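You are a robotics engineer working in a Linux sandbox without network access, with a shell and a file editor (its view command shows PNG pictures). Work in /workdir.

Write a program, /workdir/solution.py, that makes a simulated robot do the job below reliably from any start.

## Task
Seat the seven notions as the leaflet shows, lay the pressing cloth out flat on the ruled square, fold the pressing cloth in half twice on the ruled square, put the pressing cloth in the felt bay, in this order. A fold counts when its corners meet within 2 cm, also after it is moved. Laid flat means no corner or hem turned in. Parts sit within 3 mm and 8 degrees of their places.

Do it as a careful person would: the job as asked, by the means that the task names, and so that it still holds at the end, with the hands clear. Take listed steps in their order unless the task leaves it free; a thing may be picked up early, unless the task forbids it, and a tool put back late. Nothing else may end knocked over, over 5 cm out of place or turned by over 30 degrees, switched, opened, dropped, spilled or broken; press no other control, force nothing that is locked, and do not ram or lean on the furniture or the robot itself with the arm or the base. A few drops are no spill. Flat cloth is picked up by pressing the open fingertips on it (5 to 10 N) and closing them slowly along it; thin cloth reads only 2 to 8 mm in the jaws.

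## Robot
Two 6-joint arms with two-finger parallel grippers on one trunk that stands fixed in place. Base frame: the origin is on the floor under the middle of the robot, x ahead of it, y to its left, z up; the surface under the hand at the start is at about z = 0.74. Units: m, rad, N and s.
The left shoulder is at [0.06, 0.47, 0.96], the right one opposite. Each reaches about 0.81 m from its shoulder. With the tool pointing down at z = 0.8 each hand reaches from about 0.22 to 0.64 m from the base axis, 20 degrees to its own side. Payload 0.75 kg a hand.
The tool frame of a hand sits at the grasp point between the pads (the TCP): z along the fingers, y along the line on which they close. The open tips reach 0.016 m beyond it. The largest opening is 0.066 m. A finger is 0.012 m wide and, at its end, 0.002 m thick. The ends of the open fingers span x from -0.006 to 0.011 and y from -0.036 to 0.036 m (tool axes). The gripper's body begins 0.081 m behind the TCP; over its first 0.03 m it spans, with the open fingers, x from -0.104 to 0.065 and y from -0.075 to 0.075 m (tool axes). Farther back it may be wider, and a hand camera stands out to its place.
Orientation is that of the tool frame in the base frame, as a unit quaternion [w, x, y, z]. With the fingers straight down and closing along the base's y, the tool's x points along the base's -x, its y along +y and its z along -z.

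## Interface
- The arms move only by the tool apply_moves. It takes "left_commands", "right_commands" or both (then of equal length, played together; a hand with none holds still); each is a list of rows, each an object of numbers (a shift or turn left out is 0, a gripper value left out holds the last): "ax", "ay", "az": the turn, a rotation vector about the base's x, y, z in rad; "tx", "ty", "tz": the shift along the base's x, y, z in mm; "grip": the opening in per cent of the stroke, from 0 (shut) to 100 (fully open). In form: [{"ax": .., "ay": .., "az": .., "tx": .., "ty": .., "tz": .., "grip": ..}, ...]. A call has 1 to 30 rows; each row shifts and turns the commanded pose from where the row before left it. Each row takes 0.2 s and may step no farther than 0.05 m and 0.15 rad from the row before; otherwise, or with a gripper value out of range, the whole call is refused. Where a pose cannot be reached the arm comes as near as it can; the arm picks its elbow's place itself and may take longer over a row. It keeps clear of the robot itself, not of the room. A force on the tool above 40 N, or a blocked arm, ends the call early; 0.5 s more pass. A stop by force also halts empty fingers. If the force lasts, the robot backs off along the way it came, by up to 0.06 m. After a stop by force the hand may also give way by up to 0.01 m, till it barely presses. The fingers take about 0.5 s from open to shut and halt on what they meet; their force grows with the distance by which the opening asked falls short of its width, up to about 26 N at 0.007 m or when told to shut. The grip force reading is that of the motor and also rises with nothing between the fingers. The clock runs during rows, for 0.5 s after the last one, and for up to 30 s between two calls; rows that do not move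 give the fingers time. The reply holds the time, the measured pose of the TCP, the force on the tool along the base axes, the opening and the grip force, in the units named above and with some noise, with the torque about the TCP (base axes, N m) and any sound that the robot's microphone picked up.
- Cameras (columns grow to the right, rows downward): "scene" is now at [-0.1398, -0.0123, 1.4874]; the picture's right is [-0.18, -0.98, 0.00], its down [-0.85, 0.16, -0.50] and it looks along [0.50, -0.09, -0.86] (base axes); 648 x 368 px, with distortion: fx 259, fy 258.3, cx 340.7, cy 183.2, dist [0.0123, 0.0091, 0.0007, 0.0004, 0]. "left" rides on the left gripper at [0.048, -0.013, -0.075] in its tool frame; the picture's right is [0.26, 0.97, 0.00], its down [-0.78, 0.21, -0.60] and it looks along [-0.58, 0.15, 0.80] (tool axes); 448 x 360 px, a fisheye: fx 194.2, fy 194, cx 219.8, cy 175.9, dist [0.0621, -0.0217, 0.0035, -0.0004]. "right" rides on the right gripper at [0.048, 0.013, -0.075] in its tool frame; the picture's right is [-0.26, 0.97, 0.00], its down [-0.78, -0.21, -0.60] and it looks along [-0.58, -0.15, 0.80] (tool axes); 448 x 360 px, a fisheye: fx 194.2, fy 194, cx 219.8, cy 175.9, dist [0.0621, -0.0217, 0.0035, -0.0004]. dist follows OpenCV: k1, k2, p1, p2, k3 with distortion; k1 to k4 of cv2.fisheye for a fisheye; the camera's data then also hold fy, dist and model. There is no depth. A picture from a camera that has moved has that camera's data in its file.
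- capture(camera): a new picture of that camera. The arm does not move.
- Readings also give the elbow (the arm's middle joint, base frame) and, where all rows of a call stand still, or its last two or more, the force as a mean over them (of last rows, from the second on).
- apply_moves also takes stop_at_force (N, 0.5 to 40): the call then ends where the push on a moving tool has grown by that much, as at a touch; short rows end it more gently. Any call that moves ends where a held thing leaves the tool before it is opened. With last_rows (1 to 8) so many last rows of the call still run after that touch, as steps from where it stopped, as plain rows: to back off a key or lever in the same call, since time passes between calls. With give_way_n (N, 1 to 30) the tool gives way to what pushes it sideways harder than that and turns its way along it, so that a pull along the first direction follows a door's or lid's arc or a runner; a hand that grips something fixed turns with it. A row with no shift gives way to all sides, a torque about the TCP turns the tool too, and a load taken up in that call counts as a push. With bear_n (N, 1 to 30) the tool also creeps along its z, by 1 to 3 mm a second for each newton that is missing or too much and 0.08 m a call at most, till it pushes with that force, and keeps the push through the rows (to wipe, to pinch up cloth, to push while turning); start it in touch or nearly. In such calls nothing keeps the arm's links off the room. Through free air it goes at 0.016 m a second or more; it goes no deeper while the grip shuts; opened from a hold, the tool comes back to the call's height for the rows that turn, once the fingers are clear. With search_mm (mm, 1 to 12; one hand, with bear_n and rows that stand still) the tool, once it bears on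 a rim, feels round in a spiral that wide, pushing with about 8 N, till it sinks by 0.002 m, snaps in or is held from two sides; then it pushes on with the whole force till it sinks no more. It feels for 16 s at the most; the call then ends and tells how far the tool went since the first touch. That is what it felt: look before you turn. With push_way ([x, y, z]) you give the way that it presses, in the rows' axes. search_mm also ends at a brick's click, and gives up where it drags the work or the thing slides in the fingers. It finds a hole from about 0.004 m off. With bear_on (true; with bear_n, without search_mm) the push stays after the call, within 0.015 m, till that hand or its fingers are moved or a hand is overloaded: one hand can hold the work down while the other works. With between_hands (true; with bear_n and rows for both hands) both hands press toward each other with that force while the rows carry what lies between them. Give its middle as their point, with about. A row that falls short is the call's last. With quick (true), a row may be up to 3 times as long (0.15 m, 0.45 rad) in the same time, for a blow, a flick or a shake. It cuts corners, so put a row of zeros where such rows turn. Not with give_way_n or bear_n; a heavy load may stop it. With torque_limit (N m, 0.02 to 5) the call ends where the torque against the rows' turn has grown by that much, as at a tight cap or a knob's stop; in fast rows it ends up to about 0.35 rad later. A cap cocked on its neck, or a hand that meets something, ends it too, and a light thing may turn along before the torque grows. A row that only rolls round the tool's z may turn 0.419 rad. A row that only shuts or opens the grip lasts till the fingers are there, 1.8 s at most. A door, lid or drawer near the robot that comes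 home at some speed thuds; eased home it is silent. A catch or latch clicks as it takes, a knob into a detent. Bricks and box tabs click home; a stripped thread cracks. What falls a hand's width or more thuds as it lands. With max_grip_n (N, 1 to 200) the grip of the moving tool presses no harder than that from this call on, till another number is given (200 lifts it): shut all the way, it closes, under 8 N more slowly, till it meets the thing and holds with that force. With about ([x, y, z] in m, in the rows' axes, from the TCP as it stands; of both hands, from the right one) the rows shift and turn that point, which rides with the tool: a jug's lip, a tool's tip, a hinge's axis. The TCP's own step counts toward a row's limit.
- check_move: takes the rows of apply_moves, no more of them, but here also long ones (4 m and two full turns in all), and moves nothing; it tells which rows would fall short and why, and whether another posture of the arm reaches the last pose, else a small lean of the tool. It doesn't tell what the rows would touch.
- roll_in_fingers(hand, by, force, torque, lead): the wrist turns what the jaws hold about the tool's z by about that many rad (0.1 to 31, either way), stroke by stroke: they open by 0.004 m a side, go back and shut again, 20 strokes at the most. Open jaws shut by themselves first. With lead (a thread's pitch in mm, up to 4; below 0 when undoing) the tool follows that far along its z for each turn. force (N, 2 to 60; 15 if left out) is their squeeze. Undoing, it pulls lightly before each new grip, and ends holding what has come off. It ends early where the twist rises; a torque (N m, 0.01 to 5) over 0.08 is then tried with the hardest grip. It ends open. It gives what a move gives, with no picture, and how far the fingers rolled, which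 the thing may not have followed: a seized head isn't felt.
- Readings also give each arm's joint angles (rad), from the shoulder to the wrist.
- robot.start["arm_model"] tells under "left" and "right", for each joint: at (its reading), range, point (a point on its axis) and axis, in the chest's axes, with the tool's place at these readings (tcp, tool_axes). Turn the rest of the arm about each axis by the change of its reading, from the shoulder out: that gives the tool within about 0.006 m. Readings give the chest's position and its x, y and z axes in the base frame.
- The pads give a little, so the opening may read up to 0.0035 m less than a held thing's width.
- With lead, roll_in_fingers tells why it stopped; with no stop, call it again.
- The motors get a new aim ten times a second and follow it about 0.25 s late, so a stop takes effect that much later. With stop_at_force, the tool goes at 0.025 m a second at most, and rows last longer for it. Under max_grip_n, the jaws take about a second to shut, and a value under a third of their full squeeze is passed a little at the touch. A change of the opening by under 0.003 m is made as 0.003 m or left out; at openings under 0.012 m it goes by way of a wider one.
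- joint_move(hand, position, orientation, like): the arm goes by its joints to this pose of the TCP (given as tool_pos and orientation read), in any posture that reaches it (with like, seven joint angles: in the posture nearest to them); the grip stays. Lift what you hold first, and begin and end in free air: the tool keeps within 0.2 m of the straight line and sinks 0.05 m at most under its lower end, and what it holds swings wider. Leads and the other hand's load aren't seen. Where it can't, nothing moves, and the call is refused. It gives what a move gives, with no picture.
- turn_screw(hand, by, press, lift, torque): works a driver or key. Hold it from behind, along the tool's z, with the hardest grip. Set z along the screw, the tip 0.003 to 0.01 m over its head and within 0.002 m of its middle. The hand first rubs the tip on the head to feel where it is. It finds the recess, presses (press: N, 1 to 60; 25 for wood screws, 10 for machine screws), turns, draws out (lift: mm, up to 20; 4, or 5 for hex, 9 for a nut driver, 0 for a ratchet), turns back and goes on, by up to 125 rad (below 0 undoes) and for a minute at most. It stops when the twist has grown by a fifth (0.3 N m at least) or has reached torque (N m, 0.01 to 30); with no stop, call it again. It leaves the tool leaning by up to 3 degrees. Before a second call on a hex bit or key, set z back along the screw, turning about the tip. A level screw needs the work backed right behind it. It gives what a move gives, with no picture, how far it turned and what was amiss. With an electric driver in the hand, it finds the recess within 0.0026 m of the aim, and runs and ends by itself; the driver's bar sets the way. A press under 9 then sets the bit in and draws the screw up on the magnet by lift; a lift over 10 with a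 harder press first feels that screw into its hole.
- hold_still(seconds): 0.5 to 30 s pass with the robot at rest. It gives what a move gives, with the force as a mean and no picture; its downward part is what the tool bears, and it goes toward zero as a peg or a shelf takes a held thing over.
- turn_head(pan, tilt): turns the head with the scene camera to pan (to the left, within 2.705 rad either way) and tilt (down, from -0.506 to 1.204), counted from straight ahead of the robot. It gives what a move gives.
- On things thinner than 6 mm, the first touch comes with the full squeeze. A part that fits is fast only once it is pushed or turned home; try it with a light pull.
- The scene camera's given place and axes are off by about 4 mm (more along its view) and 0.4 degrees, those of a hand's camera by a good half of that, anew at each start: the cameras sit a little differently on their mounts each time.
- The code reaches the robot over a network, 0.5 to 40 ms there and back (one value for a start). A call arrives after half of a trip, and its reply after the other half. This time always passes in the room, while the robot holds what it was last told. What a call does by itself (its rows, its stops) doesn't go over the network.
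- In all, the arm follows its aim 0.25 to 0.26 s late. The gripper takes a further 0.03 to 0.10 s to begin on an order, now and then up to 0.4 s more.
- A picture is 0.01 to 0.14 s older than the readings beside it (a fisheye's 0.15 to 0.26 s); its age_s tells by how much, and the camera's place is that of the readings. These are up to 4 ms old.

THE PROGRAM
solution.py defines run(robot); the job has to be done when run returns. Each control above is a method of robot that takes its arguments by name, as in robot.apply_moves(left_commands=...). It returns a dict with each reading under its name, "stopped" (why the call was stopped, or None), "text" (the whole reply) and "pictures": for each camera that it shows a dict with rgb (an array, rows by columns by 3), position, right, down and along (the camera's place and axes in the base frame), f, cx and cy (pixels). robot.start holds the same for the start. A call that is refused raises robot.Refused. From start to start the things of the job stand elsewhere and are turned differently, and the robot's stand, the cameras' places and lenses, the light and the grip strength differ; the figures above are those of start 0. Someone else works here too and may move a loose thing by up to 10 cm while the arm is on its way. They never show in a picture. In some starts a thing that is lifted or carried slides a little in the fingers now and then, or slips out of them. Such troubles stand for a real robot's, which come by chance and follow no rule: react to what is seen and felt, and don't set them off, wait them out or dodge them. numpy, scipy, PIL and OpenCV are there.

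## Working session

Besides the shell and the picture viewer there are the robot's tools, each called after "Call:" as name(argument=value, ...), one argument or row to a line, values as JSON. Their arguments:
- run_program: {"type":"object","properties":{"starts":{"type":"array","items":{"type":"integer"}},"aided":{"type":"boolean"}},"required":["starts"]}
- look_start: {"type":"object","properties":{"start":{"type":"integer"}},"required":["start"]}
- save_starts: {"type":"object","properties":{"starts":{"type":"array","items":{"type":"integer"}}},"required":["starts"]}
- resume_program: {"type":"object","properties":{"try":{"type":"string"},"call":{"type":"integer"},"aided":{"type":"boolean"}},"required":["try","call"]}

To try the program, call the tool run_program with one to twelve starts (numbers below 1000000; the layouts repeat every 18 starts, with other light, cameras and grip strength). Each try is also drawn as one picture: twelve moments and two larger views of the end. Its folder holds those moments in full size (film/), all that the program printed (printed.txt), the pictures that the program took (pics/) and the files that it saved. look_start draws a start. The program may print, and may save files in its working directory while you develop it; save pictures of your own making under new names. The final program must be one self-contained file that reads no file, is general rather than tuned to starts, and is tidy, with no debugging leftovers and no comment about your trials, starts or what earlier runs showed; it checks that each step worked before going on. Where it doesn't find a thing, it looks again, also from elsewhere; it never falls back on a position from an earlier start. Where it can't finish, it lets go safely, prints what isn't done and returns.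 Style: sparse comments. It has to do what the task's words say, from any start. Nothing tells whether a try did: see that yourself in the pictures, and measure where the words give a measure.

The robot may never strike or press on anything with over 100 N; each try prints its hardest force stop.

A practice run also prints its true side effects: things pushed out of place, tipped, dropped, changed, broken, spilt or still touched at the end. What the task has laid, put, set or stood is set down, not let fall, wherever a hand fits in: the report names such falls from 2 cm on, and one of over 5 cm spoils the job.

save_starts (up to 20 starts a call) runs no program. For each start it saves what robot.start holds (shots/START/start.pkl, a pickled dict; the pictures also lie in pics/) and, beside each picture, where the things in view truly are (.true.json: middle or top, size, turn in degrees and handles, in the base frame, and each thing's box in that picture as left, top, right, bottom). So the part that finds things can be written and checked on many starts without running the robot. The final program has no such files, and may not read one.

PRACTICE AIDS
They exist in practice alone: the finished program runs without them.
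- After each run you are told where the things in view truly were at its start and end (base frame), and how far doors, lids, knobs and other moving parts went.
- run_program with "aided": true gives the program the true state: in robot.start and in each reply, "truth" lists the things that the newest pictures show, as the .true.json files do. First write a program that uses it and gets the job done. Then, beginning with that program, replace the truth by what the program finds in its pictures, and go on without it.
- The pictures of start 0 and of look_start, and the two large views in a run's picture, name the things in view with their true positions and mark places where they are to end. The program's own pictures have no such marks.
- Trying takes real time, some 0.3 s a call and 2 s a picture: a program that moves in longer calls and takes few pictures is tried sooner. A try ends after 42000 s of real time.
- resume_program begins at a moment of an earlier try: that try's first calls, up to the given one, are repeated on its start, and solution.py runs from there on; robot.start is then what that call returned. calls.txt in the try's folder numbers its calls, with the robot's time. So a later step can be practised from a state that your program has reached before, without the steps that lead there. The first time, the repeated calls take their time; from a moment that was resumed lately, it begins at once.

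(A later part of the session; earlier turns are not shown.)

Call:
resume_program(
  try="209_start148",
  call=247,
  aided=true,
)

```text
start 148: the program ran to its end; ended at 554 s after 69 calls; force stops 0; side effects: none; picture: runs/211_start148/film.png
truly, at the start (base frame, m): blue cotton reel middle [0.434, 0.161, 0.764], turned 82.0 degrees; red cotton reel middle [0.382, 0.104, 0.764], turned 111.0 degrees; black cotton reel middle [0.446, 0.226, 0.764], turned 150.0 degrees; tailors thimble middle [0.295, 0.111, 0.755], turned 57.0 degrees; round tape measure middle [0.352, 0.318, 0.755], turned 94.0 degrees; little pincushion middle [0.322, 0.226, 0.763], turned 37.0 degrees; chalk pen middle [0.349, 0.177, 0.776], turned -177.0 degrees; pressing cloth middle [0.57, 0.291, 0.756], its own corners [[0.523, 0.396, 0.741], [0.51, 0.25, 0.74], [0.628, 0.237, 0.741], [0.639, 0.386, 0.741]], 30% lying open; ruled square top [0.45, -0.13, 0.74], turned -90.0 degrees; felt bay top [0.525, -0.465, 0.748], turned -90.0 degrees; pink notions tray middle [0.375, 0.215, 0.746], turned -90.0 degrees
truly, at the end (base frame, m): blue cotton reel middle [0.434, 0.161, 0.764], turned 82.0 degrees; red cotton reel middle [0.382, 0.104, 0.764], turned 111.0 degrees; black cotton reel middle [0.446, 0.226, 0.764], turned 150.0 degrees; tailors thimble middle [0.295, 0.111, 0.755], turned 57.0 degrees; round tape measure middle [0.352, 0.318, 0.755], turned 94.0 degrees; little pincushion middle [0.322, 0.226, 0.763], turned 37.0 degrees; chalk pen middle [0.349, 0.177, 0.776], turned -177.0 degrees; pressing cloth middle [0.514, -0.465, 0.751], its own corners [[0.581, -0.388, 0.749], [0.579, -0.389, 0.749], [0.578, -0.402, 0.754], [0.576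, -0.389, 0.752]], 27% lying open; ruled square top [0.45, -0.13, 0.74], turned -90.0 degrees; felt bay top [0.525, -0.465, 0.748], turned -90.0 degrees; wooden fitting tray middle [0.46, -0.465, 0.758], turned -90.0 degrees; pink notions tray middle [0.375, 0.215, 0.746], turned -90.0 degrees
state at 471.2 471.2
== call 21 t 503.1 ready
23  [[0,3,0],[-15,1,5],[0,3,3]] c0-tip [ 49. 155. -99.] top 17 w 65.8
27  [[0,3,0],[-15,1,5],[0,3,3]] c0-tip [ 49. 144. -37.] top 17 w 65.8
29  [[0,3,0],[-15,1,5],[0,3,3]] c0-tip [ 49. 136. -30.] top 17 w 65.8
31  [[0,3,0],[-15,1,5],[0,3,3]] c0-tip [ 48. 136. -31.] top 17 w 65.8
33  [[0,3,0],[-15,1,5],[0,3,3]] c0-tip [ 48. 138. -30.] top 17 w 65.5
35  [[0,3,0],[-15,1,5],[0,3,3]] c0-tip [ 48. 138. -30.] top 17 w 65.5
37  [[0,3,0],[-15,1,5],[0,3,3]] c0-tip [ 44. 129. -30.] top 17 w 65.5
39  [[1,3,0],[-14,1,6],[0,3,3]] c0-tip [ 46. 118. -30.] top 20 w 65.5
41  [[1,3,0],[-14,1,6],[0,3,3]] c0-tip [ 54. 101. -30.] top 26 w 65.8
43  [[1,3,0],[-14,1,6],[0,3,3]] c0-tip [ 54. 103. -31.] top 26 w 65.8
45  [[1,3,0],[-14,1,6],[0,3,3]] c0-tip [ 50. 108. -30.] top 24 w 65.5
47  [[1,3,0],[-14,2,6],[0,4,3]] c0-tip [ 53. 120.  -9.] top 29 w 2.7
50  [[0,3,0],[-15,2,5],[0,4,3]] c0-tip [ 52. 113. -30.] top 50 w 2.2
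52  [[0,2,-1],[-14,0,2],[0,3,1]] c0-tip [ 54.  88. -68.] top 91 w 2.2
54  [[0,3,-1],[-14,1,1],[0,4,1]] c0-tip [ 61.  96. -68.] top 91 w 2.2
56  [[-2,1,0],[-15,3,5],[-2,4,3]] c0-tip [ 64. 100. -49.] top 79 w 2.2
58  [[-1,1,0],[-15,3,5],[-2,4,3]] c0-tip [ 64. 109. -33.] top 64 w 2.2
60  [[-2,2,0],[-14,3,5],[-1,5,3]] c0-tip [ 63. 115. -10.] top 40 w 2.2
62  [[-1,2,0],[-13,3,5],[-1,5,3]] c0-tip [ 65. 111.  -7.] top 36 w 16.0
65  [[-1,2,0],[-14,3,5],[-1,5,3]] c0-tip [ 62. 171. -86.] top 26 w 16.0
67  [[-1,2,0],[-14,3,5],[-1,5,3]] c0-tip [ 246.  114. -268.] top 26 w 16.0
```

```bash
cd /workdir && ./p.sh e72.py 209_start148 'Q=dict(do="draw_taut=lambda *a:0")'
```

```text
(no output)
```

Call:
resume_program(
  try="209_start148",
  call=247,
  aided=true,
)

```text
start 148: the program ran to its end; ended at 529 s after 60 calls; force stops 0; side effects: none; picture: runs/212_start148/film.png
truly, at the start (base frame, m): blue cotton reel middle [0.434, 0.161, 0.764], turned 82.0 degrees; red cotton reel middle [0.382, 0.104, 0.764], turned 111.0 degrees; black cotton reel middle [0.446, 0.226, 0.764], turned 150.0 degrees; tailors thimble middle [0.295, 0.111, 0.755], turned 57.0 degrees; round tape measure middle [0.352, 0.318, 0.755], turned 94.0 degrees; little pincushion middle [0.322, 0.226, 0.763], turned 37.0 degrees; chalk pen middle [0.349, 0.177, 0.776], turned -177.0 degrees; pressing cloth middle [0.57, 0.291, 0.756], its own corners [[0.523, 0.396, 0.741], [0.51, 0.25, 0.74], [0.628, 0.237, 0.741], [0.639, 0.386, 0.741]], 30% lying open; ruled square top [0.45, -0.13, 0.74], turned -90.0 degrees; felt bay top [0.525, -0.465, 0.748], turned -90.0 degrees; pink notions tray middle [0.375, 0.215, 0.746], turned -90.0 degrees
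truly, at the end (base frame, m): blue cotton reel middle [0.434, 0.161, 0.764], turned 82.0 degrees; red cotton reel middle [0.382, 0.104, 0.764], turned 111.0 degrees; black cotton reel middle [0.446, 0.226, 0.764], turned 150.0 degrees; tailors thimble middle [0.295, 0.111, 0.755], turned 57.0 degrees; round tape measure middle [0.352, 0.318, 0.755], turned 94.0 degrees; little pincushion middle [0.322, 0.226, 0.763], turned 37.0 degrees; chalk pen middle [0.349, 0.177, 0.776], turned -177.0 degrees; pressing cloth middle [0.516, -0.451, 0.751], its own corners [[0.59, -0.379, 0.749], [0.588, -0.381, 0.749], [0.587, -0.389, 0.753], [0.59, -0.382, 0.752]], 27% lying open; ruled square top [0.45, -0.13, 0.74], turned -90.0 degrees; felt bay top [0.525, -0.465, 0.748], turned -90.0 degrees; wooden fitting tray middle [0.46, -0.465, 0.758], turned -90.0 degrees; pink notions tray middle [0.375, 0.215, 0.746], turned -90.0 degrees
state at 471.2 471.2
== call 8 t 476.9 ready
10  [[0,2,0],[-3,11,3],[5,2,1]] c0-tip [ 56. 154. -98.] top 20 w 66.0
14  [[0,2,0],[-3,11,3],[5,2,1]] c0-tip [ 54. 149. -35.] top 20 w 66.0
16  [[0,2,0],[-3,11,3],[5,2,1]] c0-tip [ 55. 145. -30.] top 20 w 65.5
18  [[0,2,0],[-3,11,3],[5,2,1]] c0-tip [ 53. 143. -30.] top 20 w 65.8
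20  [[0,2,0],[-3,11,3],[5,2,1]] c0-tip [ 52. 143. -30.] top 20 w 65.5
22  [[0,2,0],[-3,11,3],[5,2,1]] c0-tip [ 53. 143. -30.] top 20 w 65.8
24  [[0,2,0],[-3,11,3],[5,2,1]] c0-tip [ 51. 132. -30.] top 20 w 65.8
26  [[1,2,0],[-3,11,3],[6,2,1]] c0-tip [ 53. 121. -30.] top 21 w 65.5
28  [[0,3,0],[-3,12,3],[5,2,1]] c0-tip [ 66. 112. -32.] top 26 w 66.0
30  [[0,3,0],[-2,12,3],[5,2,1]] c0-tip [ 64. 117. -30.] top 22 w 65.8
32  [[0,3,0],[-3,12,3],[5,2,1]] c0-tip [ 55. 127. -31.] top 21 w 66.0
34  [[0,3,0],[-3,12,3],[5,2,1]] c0-tip [ 56. 125. -31.] top 21 w 66.0
36  [[0,3,0],[-3,12,3],[5,2,1]] c0-tip [ 58. 123. -31.] top 21 w 66.0
38  [[1,3,0],[-10,3,4],[0,0,3]] c0-tip [ 60. 132.  -7.] top 23 w 3.7
41  [[1,2,0],[-11,2,4],[-1,-1,3]] c0-tip [ 58. 128. -27.] top 39 w 2.7
43  [[0,3,0],[-11,2,4],[-1,0,2]] c0-tip [ 59. 103. -68.] top 78 w 2.7
45  [[1,2,0],[-10,3,3],[0,0,1]] c0-tip [ 67. 106. -69.] top 79 w 2.7
47  [[-1,2,0],[-11,4,4],[-2,0,3]] c0-tip [ 70. 110. -50.] top 68 w 2.7
49  [[-1,2,0],[-11,4,4],[-3,0,3]] c0-tip [ 71. 122. -32.] top 51 w 2.7
51  [[-2,2,0],[-10,3,4],[-2,0,3]] c0-tip [ 71. 126.  -7.] top 29 w 3.5
53  [[-2,2,0],[-10,3,4],[-2,0,3]] c0-tip [ 73. 119.  -7.] top 28 w 16.5
56  [[-2,2,0],[-10,3,4],[-3,0,3]] c0-tip [ 68. 180. -87.] top 25 w 16.5
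58  [[-2,2,0],[-10,3,4],[-3,0,3]] c0-tip [ 255.  124. -268.] top 25 w 16.5
```

```bash
cd /workdir && cat > e77.py <<'E'
def offs(tag):
    _scene(RIG); C=1e3*RIG.mat.local(own(RIG)); D=(C[1:]-C[0]).round().astype(int)
    print(SPY.n,tag,str(D.tolist()).replace(' ',''),'c0',C[0,:2].round(),'tip',mm(tip_of(RIG.right)),'top',round(1e3*(SPY.truth['pressing cloth']['top_z']-TABLE)),'w',round(1e3*RIG.right.width,1))
def scoop(self, edges, entry):
    entry=V.get('entry',entry)
    rig, widths = self.rig, np.linspace(OPENING, 0, 15)[1:]
    rig.move(self.under(edges, -0.016, 0.009), 0.02)
    rig.settle(self.under(edges, -0.01, entry[0][1] + 0.0005), 0.001)
    offs('before')
    for depth, z in entry:
        rig.move(self.under(edges, depth, z), 0.003)
    if V.get('settle'): rig.settle(self.under(edges, depth, z), 0.003)
    offs('in'); keep('in',rig.look(rig.right),spot=edges[rig.right])
    if V.get('still'):
        rig.grip(dict.fromkeys(edges, 0.0),14)
    else:
        P={arm:[self.leaning(arm,edges[arm]+(depth+V['dd']*t)*way+UP*(z+V['dz']*t),self.LEANS[arm.name]+V['dl']*t,w) for w in widths for t in [1-w/OPENING]] for arm,way in self.inward.items()}
        rig.play(P, dict.fromkeys(edges, widths))
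    rig.grip(dict.fromkeys(edges, 0.0))
    offs('shut'); keep('shut',rig.look(rig.right),spot=tip_of(rig.right))
SideGrip.scoop=scoop
def body(robot):
    global V
    rig,L,R=resume(robot)
    for V in Q:
        print(V); c=survey(rig)
        if take_by_fold(rig,c):
            g=SideGrip(rig,[R],lengthwise(c.sheet())); p=at_height(tip_of(R),TABLE)-[0,0.015,0]
            rig.move({R:[g.leaning(R,p+UP*0.04,0.8),g.leaning(R,p+UP*0.009,0.76)]},0.009); W=np.linspace(0,0.016,4)[1:]
            rig.play({R:[g.leaning(R,p+UP*0.009,0.76,w) for w in W]},{R:W}); rig.let_go([R],0.016,1)
            rig.move({R: [R.pose.shifted(UP * 0.015 - [0,0.02,0]), R.pose.shifted(UP * 0.08 - [0,0.06,0])]}, 0.008); offs('laid')
E
./p.sh e77.py 209_start148 'Q=[dict(still=1),dict(still=1,entry=[(0.012,0.002)]),dict(dd=0.004,dz=0.022,dl=-0.03)]'
```

```text
(no output)
```

Call:
resume_program(
  try="209_start148",
  call=247,
  aided=true,
)

```text
start 148: the program ran to its end; ended at 566 s after 76 calls; force stops 0; side effects: none; picture: runs/213_start148/film.png
truly, at the start (base frame, m): blue cotton reel middle [0.434, 0.161, 0.764], turned 82.0 degrees; red cotton reel middle [0.382, 0.104, 0.764], turned 111.0 degrees; black cotton reel middle [0.446, 0.226, 0.764], turned 150.0 degrees; tailors thimble middle [0.295, 0.111, 0.755], turned 57.0 degrees; round tape measure middle [0.352, 0.318, 0.755], turned 94.0 degrees; little pincushion middle [0.322, 0.226, 0.763], turned 37.0 degrees; chalk pen middle [0.349, 0.177, 0.776], turned -177.0 degrees; pressing cloth middle [0.57, 0.291, 0.756], its own corners [[0.523, 0.396, 0.741], [0.51, 0.25, 0.74], [0.628, 0.237, 0.741], [0.639, 0.386, 0.741]], 30% lying open; ruled square top [0.45, -0.13, 0.74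], turned -90.0 degrees; felt bay top [0.525, -0.465, 0.748], turned -90.0 degrees; pink notions tray middle [0.375, 0.215, 0.746], turned -90.0 degrees
truly, at the end (base frame, m): blue cotton reel middle [0.434, 0.161, 0.764], turned 82.0 degrees; red cotton reel middle [0.382, 0.104, 0.764], turned 111.0 degrees; black cotton reel middle [0.446, 0.226, 0.764], turned 150.0 degrees; tailors thimble middle [0.295, 0.111, 0.755], turned 57.0 degrees; round tape measure middle [0.352, 0.318, 0.755], turned 94.0 degrees; little pincushion middle [0.322, 0.226, 0.763], turned 37.0 degrees; chalk pen middle [0.349, 0.177, 0.776], turned -177.0 degrees; pressing cloth middle [0.419, -0.118, 0.744], its own corners [[0.492, -0.05, 0.741], [0.49, -0.049, 0.741], [0.484, -0.05, 0.744], [0.491, -0.043, 0.742]], 27% lying open; ruled square top [0.45, -0.13, 0.74], turned -90.0 degrees; felt bay top [0.525, -0.465, 0.748], turned -90.0 degrees; wooden fitting tray middle [0.46, -0.465, 0.758], turned -90.0 degrees; leaflet middle [0.774, -0.11, 0.873], turned -95.0 degrees; pink notions tray middle [0.375, 0.215, 0.746], turned -90.0 degrees
state at 471.2 471.2
{'still': 1}
12 before [[-2,0,0],[-11,-3,3],[-2,5,1]] c0 [ 39. 113.] tip [-12, -36, 31] top 20 w 65.5
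16 in [[-3,1,0],[-12,-2,3],[-2,6,1]] c0 [ 40. 116.] tip [-15, -6, 31] top 24 w 65.8
21 shut [[-2,1,0],[-11,-1,3],[-2,6,1]] c0 [ 42. 122.] tip [-26, 5, 28] top 37 w 2.5
28 laid [[-3,1,0],[-10,-1,3],[-2,6,1]] c0 [ 43. 109.] tip [-27, -64, 90] top 20 w 16.5
{'still': 1, 'entry': [(0.012, 0.002)]}
37 before [[-3,1,0],[-10,-1,3],[-2,6,1]] c0 [ 43. 109.] tip [-29, -27, 32] top 20 w 66.0
39 in [[-3,1,0],[-10,-1,3],[-2,6,1]] c0 [ 43. 109.] tip [-27, -5, 32] top 20 w 66.0
44 shut [[-3,1,0],[-10,0,3],[-2,6,1]] c0 [ 43. 109.] tip [-26, -4, 30] top 41 w 2.5
51 laid [[-2,0,0],[-10,-1,3],[-2,6,1]] c0 [41. 99.] tip [-28, -74, 90] top 20 w 16.0
{'dd': 0.004, 'dz': 0.022, 'dl': -0.03}
60 before [[-2,0,0],[-10,-1,3],[-2,6,1]] c0 [41. 99.] tip [-29, -38, 31] top 20 w 65.5
64 in [[-2,0,0],[-10,-1,3],[-2,6,1]] c0 [41. 99.] tip [-30, -5, 32] top 22 w 65.5
69 shut [[-2,1,0],[-9,0,3],[-1,7,1]] c0 [41. 96.] tip [-32, -17, 24] top 40 w 2.2
76 laid [[-2,1,0],[-8,0,3],[-1,7,1]] c0 [42. 80.] tip [-30, -85, 95] top 19 w 16.5
```

```bash
cd /workdir && cat > zz.py <<'E'
from dev import *
# zz.py RUN_start,.. tagregex cols px half : zoom on spots
import re
ims=[]
for r in sys.argv[1].split(','):
    for v in views(r):
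        if hasattr(v,'spot') and re.search(sys.argv[2],v.tag):
            im,pts=zoom(v,np.array(v.spot),float(sys.argv[5]),int(sys.argv[4])); im=np.ascontiguousarray(im)
            if 'pressing cloth' in v.truth:
                C=np.array(v.truth['pressing cloth']['own_corners'])+v.mat.p-v.truth['ruled square']['top']
                for c,col in zip(C,[(255,0,0),(255,160,0),(0,0,255),(0,0,0)]):
                    d=length(v.project(pts)-v.project(c)); y,x=np.unravel_index(d.argmin(),d.shape)
                    if d.min()<2: cv2.circle(im,(int(x),int(y)),3,col,1)
            ims.append(label(im,f'{r[9:]} {v.call} {v.tag}'))
show('a',montage(ims,int(sys.argv[3]),1.0))
E
python3 zz.py 213_start148 . 6 270 0.05
```

```text
(no output)
```

View /workdir/view/a.png

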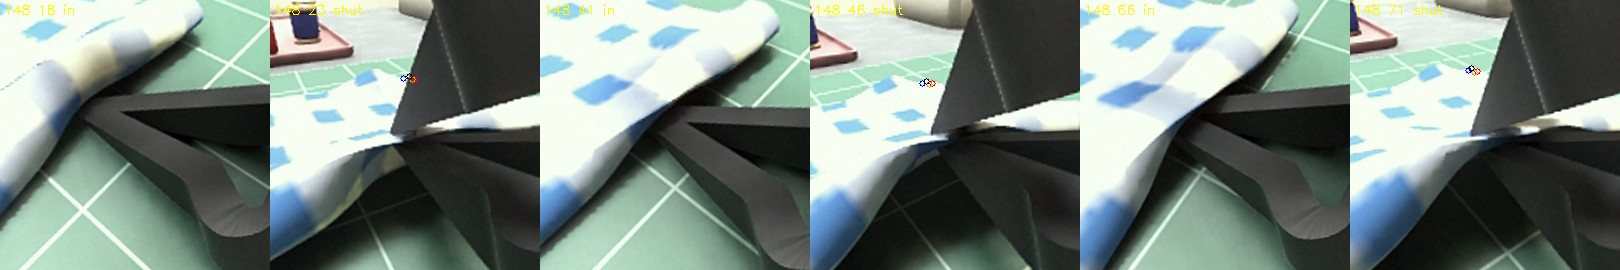

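```bash
cd /workdir && ls runs | tail -3 && diff -rq src bak_src_207; grep -n "def look_on_mat" -A22 src/c_mat.py; grep -n "class View" -A22 src/a_geometry.py; grep -n "gains" src/c_mat.py
```

```text
211_start148
212_start148
213_start148
Files src/h_fold.py and bak_src_207/h_fold.py differ
89:def look_on_mat(rig, arm):
90-    """A picture whose camera is placed by the mat's ruling, from which the arm learns too."""
91-    view = rig.look(arm)
92-    fit = fit_on_mat(view, rig.mat, arm.pose.p, [0.004] * 3 + [0.02] * 3, [10, 6, 3, 2])
93-    fit.view.sure = fit.good.sum() > 70 and fit.good.sum() > 0.7 * np.isfinite(fit.miss).sum()
94-    if not fit.view.sure:
95-        view.sure = False
96-        return view
97-    arm.learn(fit.x, fit.info)
98-    return fit.view
99-
100-
101-def white_balance(view, mat):
102-    cells = (np.array(list(itertools.product(range(-4, 4), repeat=2))) + 0.5) / 8
103-    uv = view.project(mat(np.c_[cells * MAT, np.zeros(len(cells))]))
104-    colour = np.median(sample(view.rgb, uv)[sample(view.green, uv) > 0.9], 0)
105-    return MAT_COLOUR * colour[1] / colour
106-
107-
108-def calibrate_scene(rig):
109-    for pan, tilt in ((-0.1, 0.9), (-0.25, 1.0), (0.1, 1.0), (-0.1, 0.75)):
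110-        rig.take(rig.robot.turn_head(pan=pan, tilt=tilt))
111-        rig.pause()
107:class View:
108-    """One picture with its lens and the camera's pose."""
109-
110-    def __init__(self, picture, gains=1.0):
111-        self.rgb = (np.asarray(picture["rgb"])[..., :3] * gains).astype(np.float32)
112-        u, _, v = np.linalg.svd(np.array([picture["right"], picture["down"], picture["along"]], float).T)
113-        self.pose = Pose(picture["position"], u @ v)
114-        self.focal = np.array([picture["f"], picture["fy"]], float)
115-        self.centre = np.array([picture["cx"], picture["cy"]], float)
116-        self.dist = np.array(picture["dist"], float)
117-        self.fisheye = picture["model"] == "fisheye"
118-
119-    def placed(self, pose):
120-        view = copy.copy(self)
121-        view.pose = pose
122-        return view
123-
124-    def pixel(self, q):
125-        x, y, z, k = q[..., 0], q[..., 1], q[..., 2], self.dist
126-        if self.fisheye:
127-            r = np.hypot(x, y) + 1e-12
128-            t = np.arctan2(r, z)
129-            s = t * t
117:            rig.gains["scene"] = white_balance(fit.view, rig.mat)
141:                rig.gains[arm.name] = white_balance(fit.view, rig.mat)
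```

```bash
cd /workdir && cat > t_ov.py <<'E'
from dev import *
ims=[]
for v in views('209_start156'):
    if v.call in (187,208,256,305):
        c=ClothMap(v,v.mat,0.001); rgb=c.plan.draw(v); im=np.clip(rgb,0,255).astype(np.uint8).copy()
        im[c.mask&~ndimage.binary_erosion(c.mask)]=(255,0,0)
        ims+= [label(im[::-1,::-1][200:480,130:410],v.call)]
        raw=v.rgb/np.percentile(v.rgb,99.5,axis=(0,1))*255
        ims+=[label(np.clip((c.plan.draw(v,raw.astype(np.float32))-150)*2.4,0,255)[::-1,::-1][200:480,130:410],v.tag)]
        print(v.call,np.percentile(v.rgb,99.5,axis=(0,1)),v.sure,[sample(v.rgb,v.project(v.mat([x,y,0])[None]))[0].round() for x,y in((-0.16,-0.02),(-0.12,-0.07),(-0.02,-0.07),(-0.07,0.0))])
show('a',montage(ims,6,1.0))
E
python3 t_ov.py; sed -n '/^def keep/,/^def /p' devhook.py
```

```text
187 [252.9412 255.2941 245.8823] True [array([221., 255., 245.], dtype=float32), array([170., 224., 193.], dtype=float32), array([216., 255., 241.], dtype=float32), array([253., 255., 245.], dtype=float32)]
208 [252.9412 255.2941 245.8823] True [array([245., 255., 246.], dtype=float32), array([225., 254., 245.], dtype=float32), array([43., 44., 42.], dtype=float32), array([213., 214., 211.], dtype=float32)]
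256 [252.9412 255.2941 245.8823] True [array([230., 253., 244.], dtype=float32), array([197., 242., 221.], dtype=float32), array([104., 104., 105.], dtype=float32), array([153., 154., 155.], dtype=float32)]
305 [252.9412 255.2941 245.8823] True [array([234., 251., 244.], dtype=float32), array([180., 228., 206.], dtype=float32), array([101., 101., 104.], dtype=float32), array([108., 105., 110.], dtype=float32)]
def keep(tag,view,**extra):
    v=copy.copy(view); d=dict(tag=tag,scale=0.85,mat=None if RIG is None or RIG.mat is None else (RIG.mat.p,RIG.mat.R),call=SPY.n,jpg=cv2.imencode('.png',np.clip(v.rgb*0.85,0,255).round().astype(np.uint8))[1].tobytes(),p=v.pose.p,R=v.pose.R,focal=v.focal,centre=v.centre,dist=v.dist,fisheye=v.fisheye,truth=copy.deepcopy(SPY.truth),**extra)
    if hasattr(v,'mount'): d['mount']=(v.mount.p,v.mount.R); d['opening']=v.opening
    LOG.append(d)
def state(rig):
```

View /workdir/view/a.png

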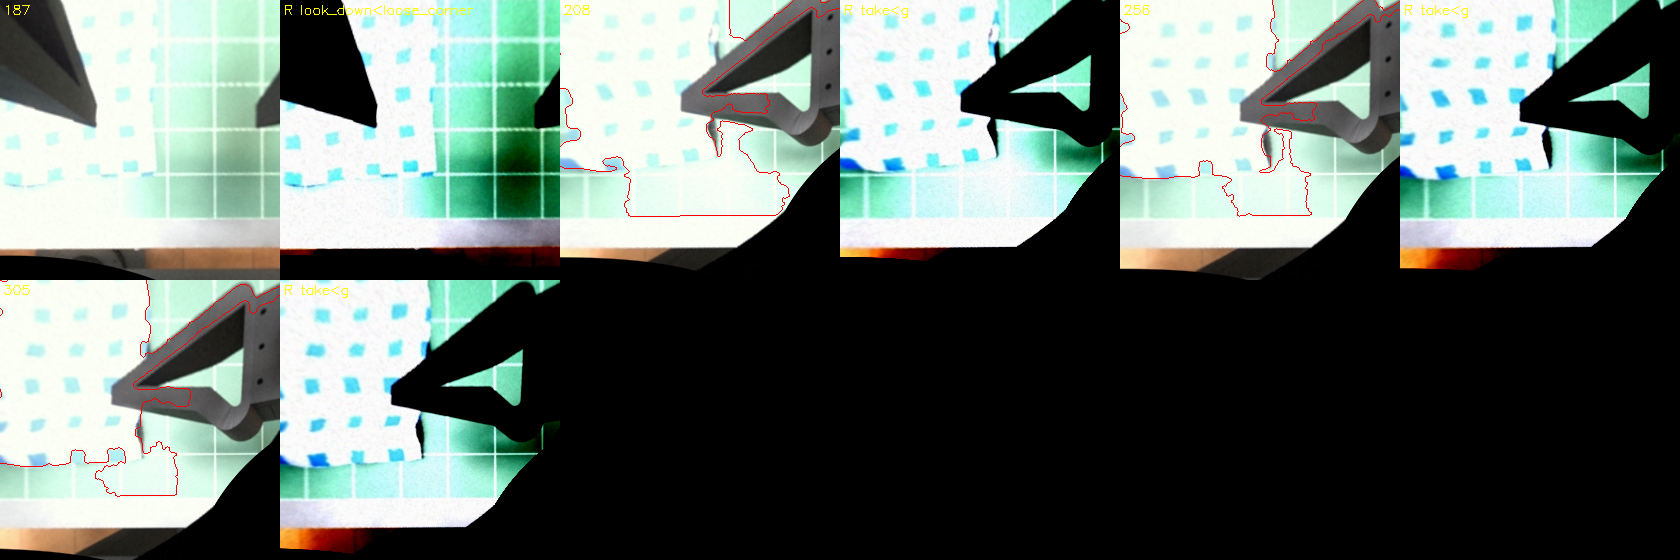

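```bash
cd /workdir && cat > t_ov2.py <<'E'
from dev import *
import os
from multiprocessing import Pool
def f(r):
    out=[]
    try: V=views(r)
    except Exception: return r,[]
    for v in V:
        if v.mat is None or not re.search('take<|look_down|close_look|first_fold|corner_near|state',v.tag): continue
        P=v.mat(lattice(np.arange(-0.17,0.17,0.005),np.arange(-0.17,0.17,0.005),[0])); c=sample(v.rgb,v.project(P)); top=np.percentile(v.rgb,99.9,axis=(0,1))
        g,b=tints(c); m=(g>0.06)&(b<0.25)&(c[:,1]>50)
        if m.sum()>50: out.append((int(np.percentile(c[m,0]/max(top[0],230)*255,98)),v.tag[:12],v.call,v.fisheye))
    return r,out
R={}
for d in sorted(glob.glob('runs/*_start*')):
    r=os.path.basename(d)
    if int(r[:3])>=150 and os.path.exists(d+'/log.pkl') and os.path.getsize(d+'/log.pkl')>5e6: R[r[9:]]=r
res=[(max(x for x in o if x[3]),max([x[0] for x in o if not x[3]] or [0]),r) for r,o in Pool(6).map(f,R.values()) if any(x[3] for x in o)]
print(len(res)); [print(x) for x in sorted(res)[::-1][:14]]
E
time python3 t_ov2.py
```

```text
59
((255, 'R take<g', 657, True), 197, '202_start66')
((255, 'R first_fold', 650, True), 191, '202_start65')
((255, 'R first_fold', 177, True), 218, '209_start154')
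((254, 'R look_down<', 185, True), 201, '209_start153')
((254, 'R look_down<', 169, True), 206, '209_start159')
((254, 'R corner_nea', 524, True), 198, '177_start45')
((254, 'R corner_nea', 72, True), 210, '182_start39')
((253, 'R first_fold', 127, True), 200, '209_start161')
((253, 'R corner_nea', 827, True), 204, '202_start145')
((250, 'R look_down<', 616, True), 210, '194_start64')
((250, 'R look_down<', 232, True), 214, '198_start67')
((250, 'R corner_nea', 605, True), 207, '177_start49')
((246, 'R first_fold', 149, True), 207, '198_start70')
((244, 'R first_fold', 599, True), 223, '202_start144')
real	0m12.092s
user	0m19.729s
sys	0m3.665s
```

```bash
cd /workdir && cat > t_ov3.py <<'E'
from dev import *
ims=[]
for r,n in [('209_start156',187),('209_start156',208),('209_start156',256),('202_start66',657),('202_start65',650),('209_start154',177),('209_start153',185),('209_start159',169),('177_start45',524),('182_start39',72),('209_start161',127),('202_start145',827)]:
    v=[v for v in views(r) if v.call==n and v.fisheye][0]
    c=ClothMap(v,v.mat,0.0015); im=np.clip(c.plan.draw(v)*0.9,0,255).astype(np.uint8).copy()
    im[c.mask&~ndimage.binary_erosion(c.mask)]=(255,0,0); ims+=[label(im[::-1,::-1][20:300,30:300],f'{r[9:]} {n}')]; print(np.percentile(v.rgb,99.9,axis=(0,1)).round(),end='')
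show('a',montage(ims,6,1.0))
E
python3 t_ov3.py
```

```text
[253. 255. 246.][253. 255. 246.][253. 255. 246.][231. 255. 246.][234. 255. 252.][231. 255. 253.][233. 255. 249.][249. 255. 231.][236. 255. 254.][234. 255. 256.][239. 255. 249.][228. 255. 256.]
```

View /workdir/view/a.png

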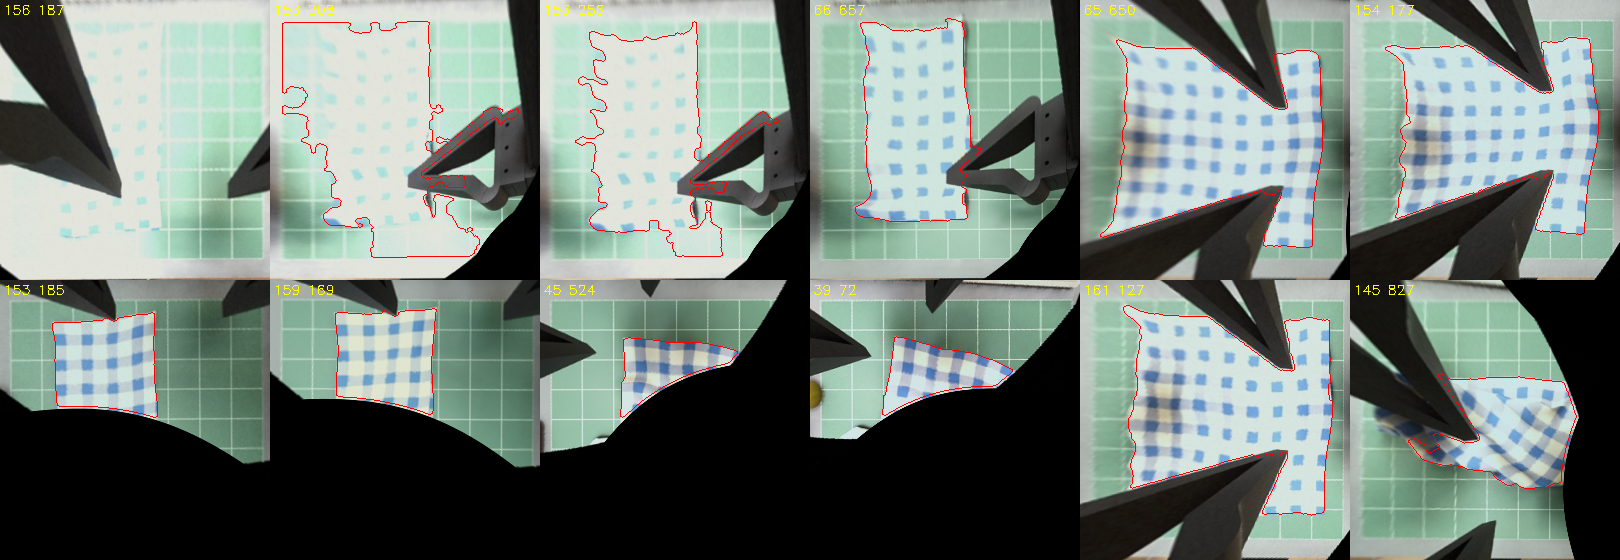

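```bash
cd /workdir && python3 - <<'E'
from sub import sub
sub('D','''        self.seen = cv2.erode(''','''        self.dazzled = bright > 205
        self.seen = cv2.erode(''')
sub('G','''    return ClothMap(look_on_mat(rig, arm), rig.mat, 0.001, height, rig.free)
''','''    """The cloth as the hand's camera shows it, or the scene camera where glare blinds that."""
    cloth = ClothMap(look_on_mat(rig, arm), rig.mat, 0.001, height, rig.free)
    return ClothMap(rig.scene(), rig.mat, 0.001, height, rig.free) if cloth.dazzled else cloth
''')
sub('A','''        self.fisheye = picture["model"] == "fisheye"
''','''        self.fisheye = picture["model"] == "fisheye"
        self.sure = True
''')
E
cat > t_ov2.py <<'E'
from dev import *
import os
from multiprocessing import Pool
def f(r):
    out=[]
    for v in views(r):
        if v.mat is None or not v.fisheye or not re.search('take|look_down|close_look|first_fold|corner_near',v.tag): continue
        P=v.mat(lattice(np.arange(-0.17,0.17,0.005),np.arange(-0.17,0.17,0.005),[0])); c=sample(v.rgb,v.project(P))
        g,b=tints(c); m=(g>0.11)&(c.mean(1)>50)
        out.append((int(np.median(c[m].mean(1))) if m.sum()>10 else 0,v.tag[:12],v.call))
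    return r,out
R={}
for d in sorted(glob.glob('runs/*_start*')):
    r=os.path.basename(d)
    if int(r[:3])>=150 and os.path.exists(d+'/log.pkl') and os.path.getsize(d+'/log.pkl')>5e6: R[r[9:]]=r
res=[(sorted(o)[::-1][:4],r) for r,o in Pool(6).map(f,R.values()) if o]
[print(x) for x in sorted(res)[::-1][:6]]; print([x for x in f('209_start156')[1] if x[0]>170][:12])
E
python3 t_ov2.py
```

```text
([(227, 'R take<g', 416), (227, 'R take<g', 365), (224, 'R take<g', 208), (221, 'R look_down<', 187)], '209_start156')
([(204, 'L close_look', 572), (198, 'L first_fold', 594), (197, 'L close_look', 591), (192, 'R take_by_fo', 696)], '177_start41')
([(201, 'L take<body', 18), (193, 'L take<body', 66), (187, 'L take<body', 114), (184, 'L take<body', 163)], '163_start1')
([(200, 'R take_by_fo', 237), (190, 'R first_fold', 127), (186, 'R take<g', 183), (178, 'R corner_nea', 60)], '209_start161')
([(199, 'R corner_nea', 605), (189, 'L corner_nea', 540), (184, 'R first_fold', 688), (184, 'L close_look', 645)], '177_start49')
([(199, 'L corner_nea', 183), (183, 'L close_look', 99), (176, 'L close_look', 135), (176, 'L close_look', 118)], '206_start77')
[(189, 'R corner_nea', 75), (179, 'L first_fold', 139), (194, 'R first_fold', 141), (221, 'R look_down<', 187), (175, 'L take<g', 206), (224, 'R take<g', 208), (171, 'R look_down<', 235), (200, 'R look_down<', 238), (184, 'L take<g', 254), (217, 'R take<g', 256), (174, 'R look_down<', 283), (212, 'R look_down<', 286)]
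```

```bash
cd /workdir && python3 zz.py $(for s in 148 149 152 153 154 155 157 158 159 160 161; do echo -n 209_start$s,; done | sed 's/,$//') held 6 270 0.035
```

```text
(no output)
```

View /workdir/view/a.png

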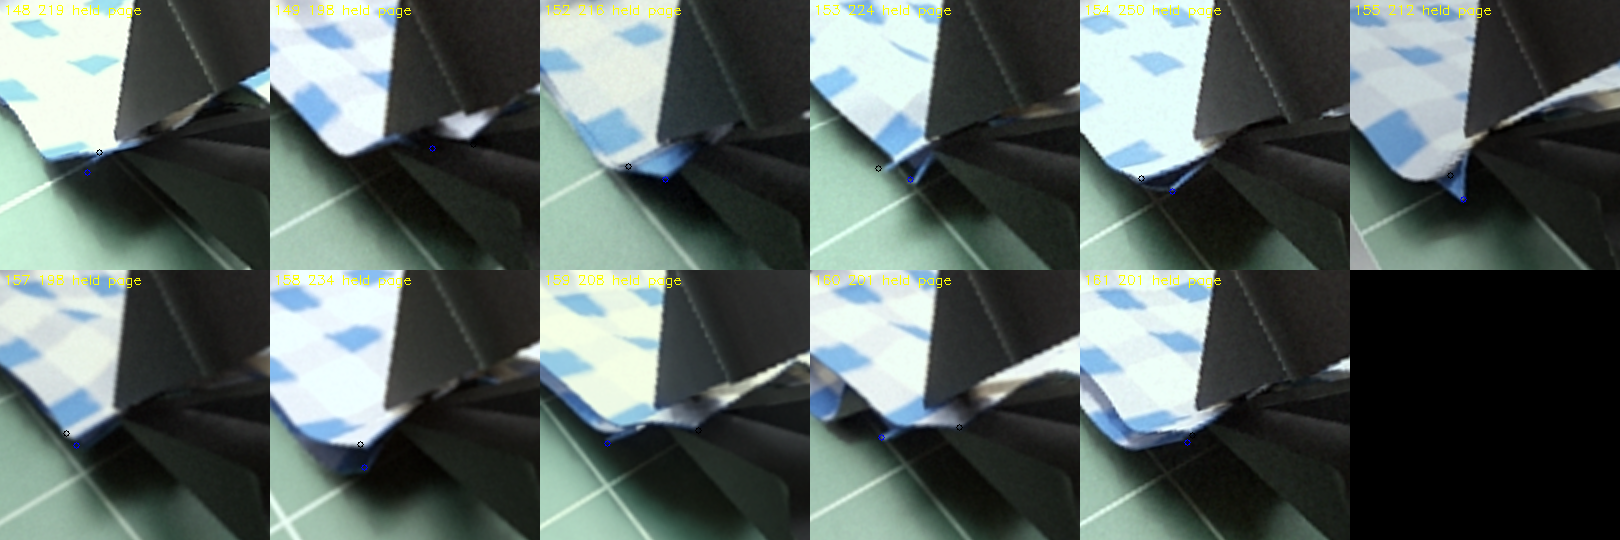

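```bash
cd /workdir && python3 - <<'E'
from sub import sub
sub('H','''    def under(self, edges, depth, z, width=OPENING):
        return {arm: self.leaning(arm, edges[arm] + depth * way + UP * z,
                                  np.interp(width, [0.01, OPENING], [self.SHUT_LEAN, self.LEANS[arm.name]]), width)
                for arm, way in self.inward.items()}

    def scoop(self, edges, entry):
        rig, widths = self.rig, np.linspace(OPENING, 0, 15)[1:]
''','''    def under(self, edges, depth, z):
        return {arm: self.leaning(arm, edges[arm] + depth * way + UP * z, self.LEANS[arm.name], OPENING)
                for arm, way in self.inward.items()}

    def scoop(self, edges, entry):
        """The hands stand still as they shut, so that the lower finger lifts the layers and the upper one drags none."""
        rig = self.rig
''')
sub('H','''        rig.settle(self.under(edges, depth, z), 0.003)
        poses = [self.under(edges, depth, z + (OPENING - width) * 0.1, width) for width in widths]
        rig.play({arm: [pose[arm] for pose in poses] for arm in edges}, dict.fromkeys(edges, widths))
        rig.grip(dict.fromkeys(edges, 0.0))

    def give_up(self):
''','''        rig.grip(dict.fromkeys(edges, 0.0), 14)
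        rig.grip(dict.fromkeys(edges, 0.0))

    def give_up(self):
        self.rig.move({arm: self.leaning(arm, at_height(tip_of(arm), TABLE + 0.009), self.SHUT_LEAN) for arm in self.inward}, 0.008)
''')
sub('H','''    RISE = 0.0
    PULL = 1.0
''','''    HELD = 0.029
''')
sub('H','''            tip = at_height(tip_of(arm), TABLE + 0.009)
            pulled[arm] = self.leaning(arm, tip + UP * self.RISE - self.PULL * ahead * min(''','''            tip = at_height(tip_of(arm), TABLE + self.HELD) - 0.011 * way
            pulled[arm] = self.leaning(arm, tip - 0.7 * ahead * min(''')
sub('H','UP * ((0.012 + self.RISE) * (1 - t) + 0.088','UP * (self.HELD * (1 - t) + 0.085')
sub('H','''    ENTRY = [(0.003, 0.003), (0.009, 0.003), (0.009, 0.008), (0.018, 0.0035)]''','''    ENTRY = [(0.003, 0.003), (0.012, 0.003)]''')
sub('J','[(0.006, 0.002), (0.012, 0.002), (0.019, 0.003)]','[(0.006, 0.002), (0.014, 0.002)]')
E
sed -i "s/wrap_fn('landing',lambda \*a:offs('pull'),Page)/wrap_fn('landing',lambda *a:offs('pull',1),Page)/; s/lambda \*a:TR and offs('Q',2)/lambda *a:'ORD' in LAST and offs('Q',2)/" tr.py; cat e70.py tr.py > e76.py; ./p.sh e76.py 198_start66 'Q=dict(first=4)'
```

```text
(no output)
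```

Call:
resume_program(
  try="198_start66",
  call=164,
  aided=true,
)

```text
start 66: the program ran to its end; ended at 550 s after 145 calls; force stops 0; side effects: none; picture: runs/214_start66/film.png
truly, at the start (base frame, m): blue cotton reel middle [0.375, 0.069, 0.764], turned -90.0 degrees; red cotton reel middle [0.365, 0.268, 0.764], turned -70.0 degrees; black cotton reel middle [0.375, 0.197, 0.764], turned -90.0 degrees; tailors thimble middle [0.325, 0.063, 0.755], turned -112.0 degrees; round tape measure middle [0.258, 0.258, 0.755], turned -13.0 degrees; little pincushion middle [0.294, 0.141, 0.763], turned 36.0 degrees; chalk pen middle [0.43, 0.063, 0.772], turned 117.0 degrees; pressing cloth middle [0.52, 0.241, 0.756], its own corners [[0.473, 0.346, 0.741], [0.46, 0.2, 0.74], [0.578, 0.187, 0.741], [0.589, 0.336, 0.741]], 30% lying open; ruled square top [0.4, -0.18, 0.74], turned -90.0 degrees; felt bay top [0.475, -0.515, 0.748], turned -90.0 degrees; pink notions tray middle [0.325, 0.165, 0.746], turned -90.0 degrees; patched orange t-shirt middle [0.756, 0.221, 0.778], its own corners (two of the hem, then the upper outer ends) [[0.786, 0.198, 0.745], [0.728, 0.209, 0.745], [0.661, 0.188, 0.745], [0.806, 0.264, 0.745]], the middle of its top edge [0.721, 0.225, 0.804], 17% lying open; mending basket middle [0.745, 0.215, 0.767], turned -90.0 degrees; leaflet middle [0.705, -0.216, 0.873], turned -88.0 degrees
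truly, at the end (base frame, m): blue cotton reel middle [0.369, 0.062, 0.764], turned -92.0 degrees; red cotton reel middle [0.366, 0.262, 0.764], turned -72.0 degrees; black cotton reel middle [0.374, 0.19, 0.764], turned -92.0 degrees; tailors thimble middle [0.319, 0.058, 0.755], turned -114.0 degrees; round tape measure middle [0.259, 0.255, 0.755], turned -15.0 degrees; little pincushion middle [0.291, 0.137, 0.763], turned 34.0 degrees; chalk pen middle [0.578, -0.077, 0.748], turned 148.0 degrees; pressing cloth middle [0.47, -0.509, 0.752], its own corners [[0.541, -0.437, 0.751], [0.535, -0.448, 0.749], [0.547, -0.441, 0.753], [0.54, -0.428, 0.75]], 29% lying open; ruled square top [0.4, -0.18, 0.74], turned -90.0 degrees; felt bay top [0.475, -0.515, 0.748], turned -90.0 degrees; wooden fitting tray middle [0.41, -0.515, 0.758], turned -90.0 degrees; pink notions tray middle [0.323, 0.16, 0.746], turned -92.0 degrees
3 turn [6, 13] | 52 f2 NO [10, 12] | 145 stowed [20]
arch -2,0,-1 | shut -8,-14,-35 t-15,-13 w1.4 | pull -8,7,-33 t-16,-11 w1.4 | arch 1,4,0 | shut -9,6,-4 t-10,-18 w1.9 | pull -10,5,-7 t-10,-15 w1.9 | F2 1:-7,4,-4 3:1,4,0 2:7,9,-2 G15 | Q 1:-3,-8,-4 3:-4,4,-1 2:-8,6,-1 G15 | BAY 1:-6,-11,-2 3:-1,9,-1 2:6,-4,2 G21
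```

```bash
cd /workdir && cat > tv.py <<'E'
N=[0]
def pick(*a):
    k=(VAR+N[0])%len(Q['vars']); N[0]+=1; exec(Q['vars'][k],globals()); TR.append('\n  '+'ABCD'[k])
_re=Page.raise_end
Page.raise_end=lambda s,*a:(pick(),_re(s,*a))
_ih=Page.is_held
Page.is_held=lambda s:N[0]>Q.get('skip',0) and _ih(s)
E
sed -i "s/wrap_fn('take',lambda \*a:offs('shut',1),Page)//" tr.py
cat e70.py tr.py tv.py > e78.py; ./p.sh e78.py '' 'Q=dict(cloth=1,rounds=1,skip=2,vars=["Page.ENTRY=[(0.003,0.003),(0.009,0.003),(0.009,0.008),(0.018,0.0035)];Page.FROM_END=0.0175","Page.ENTRY=[(0.003,0.002),(0.017,0.002)];Page.FROM_END=0.0175","Page.ENTRY=[(0.003,0.0025),(0.016,0.0025)];Page.FROM_END=0.023"])'
```

```text
(no output)
```

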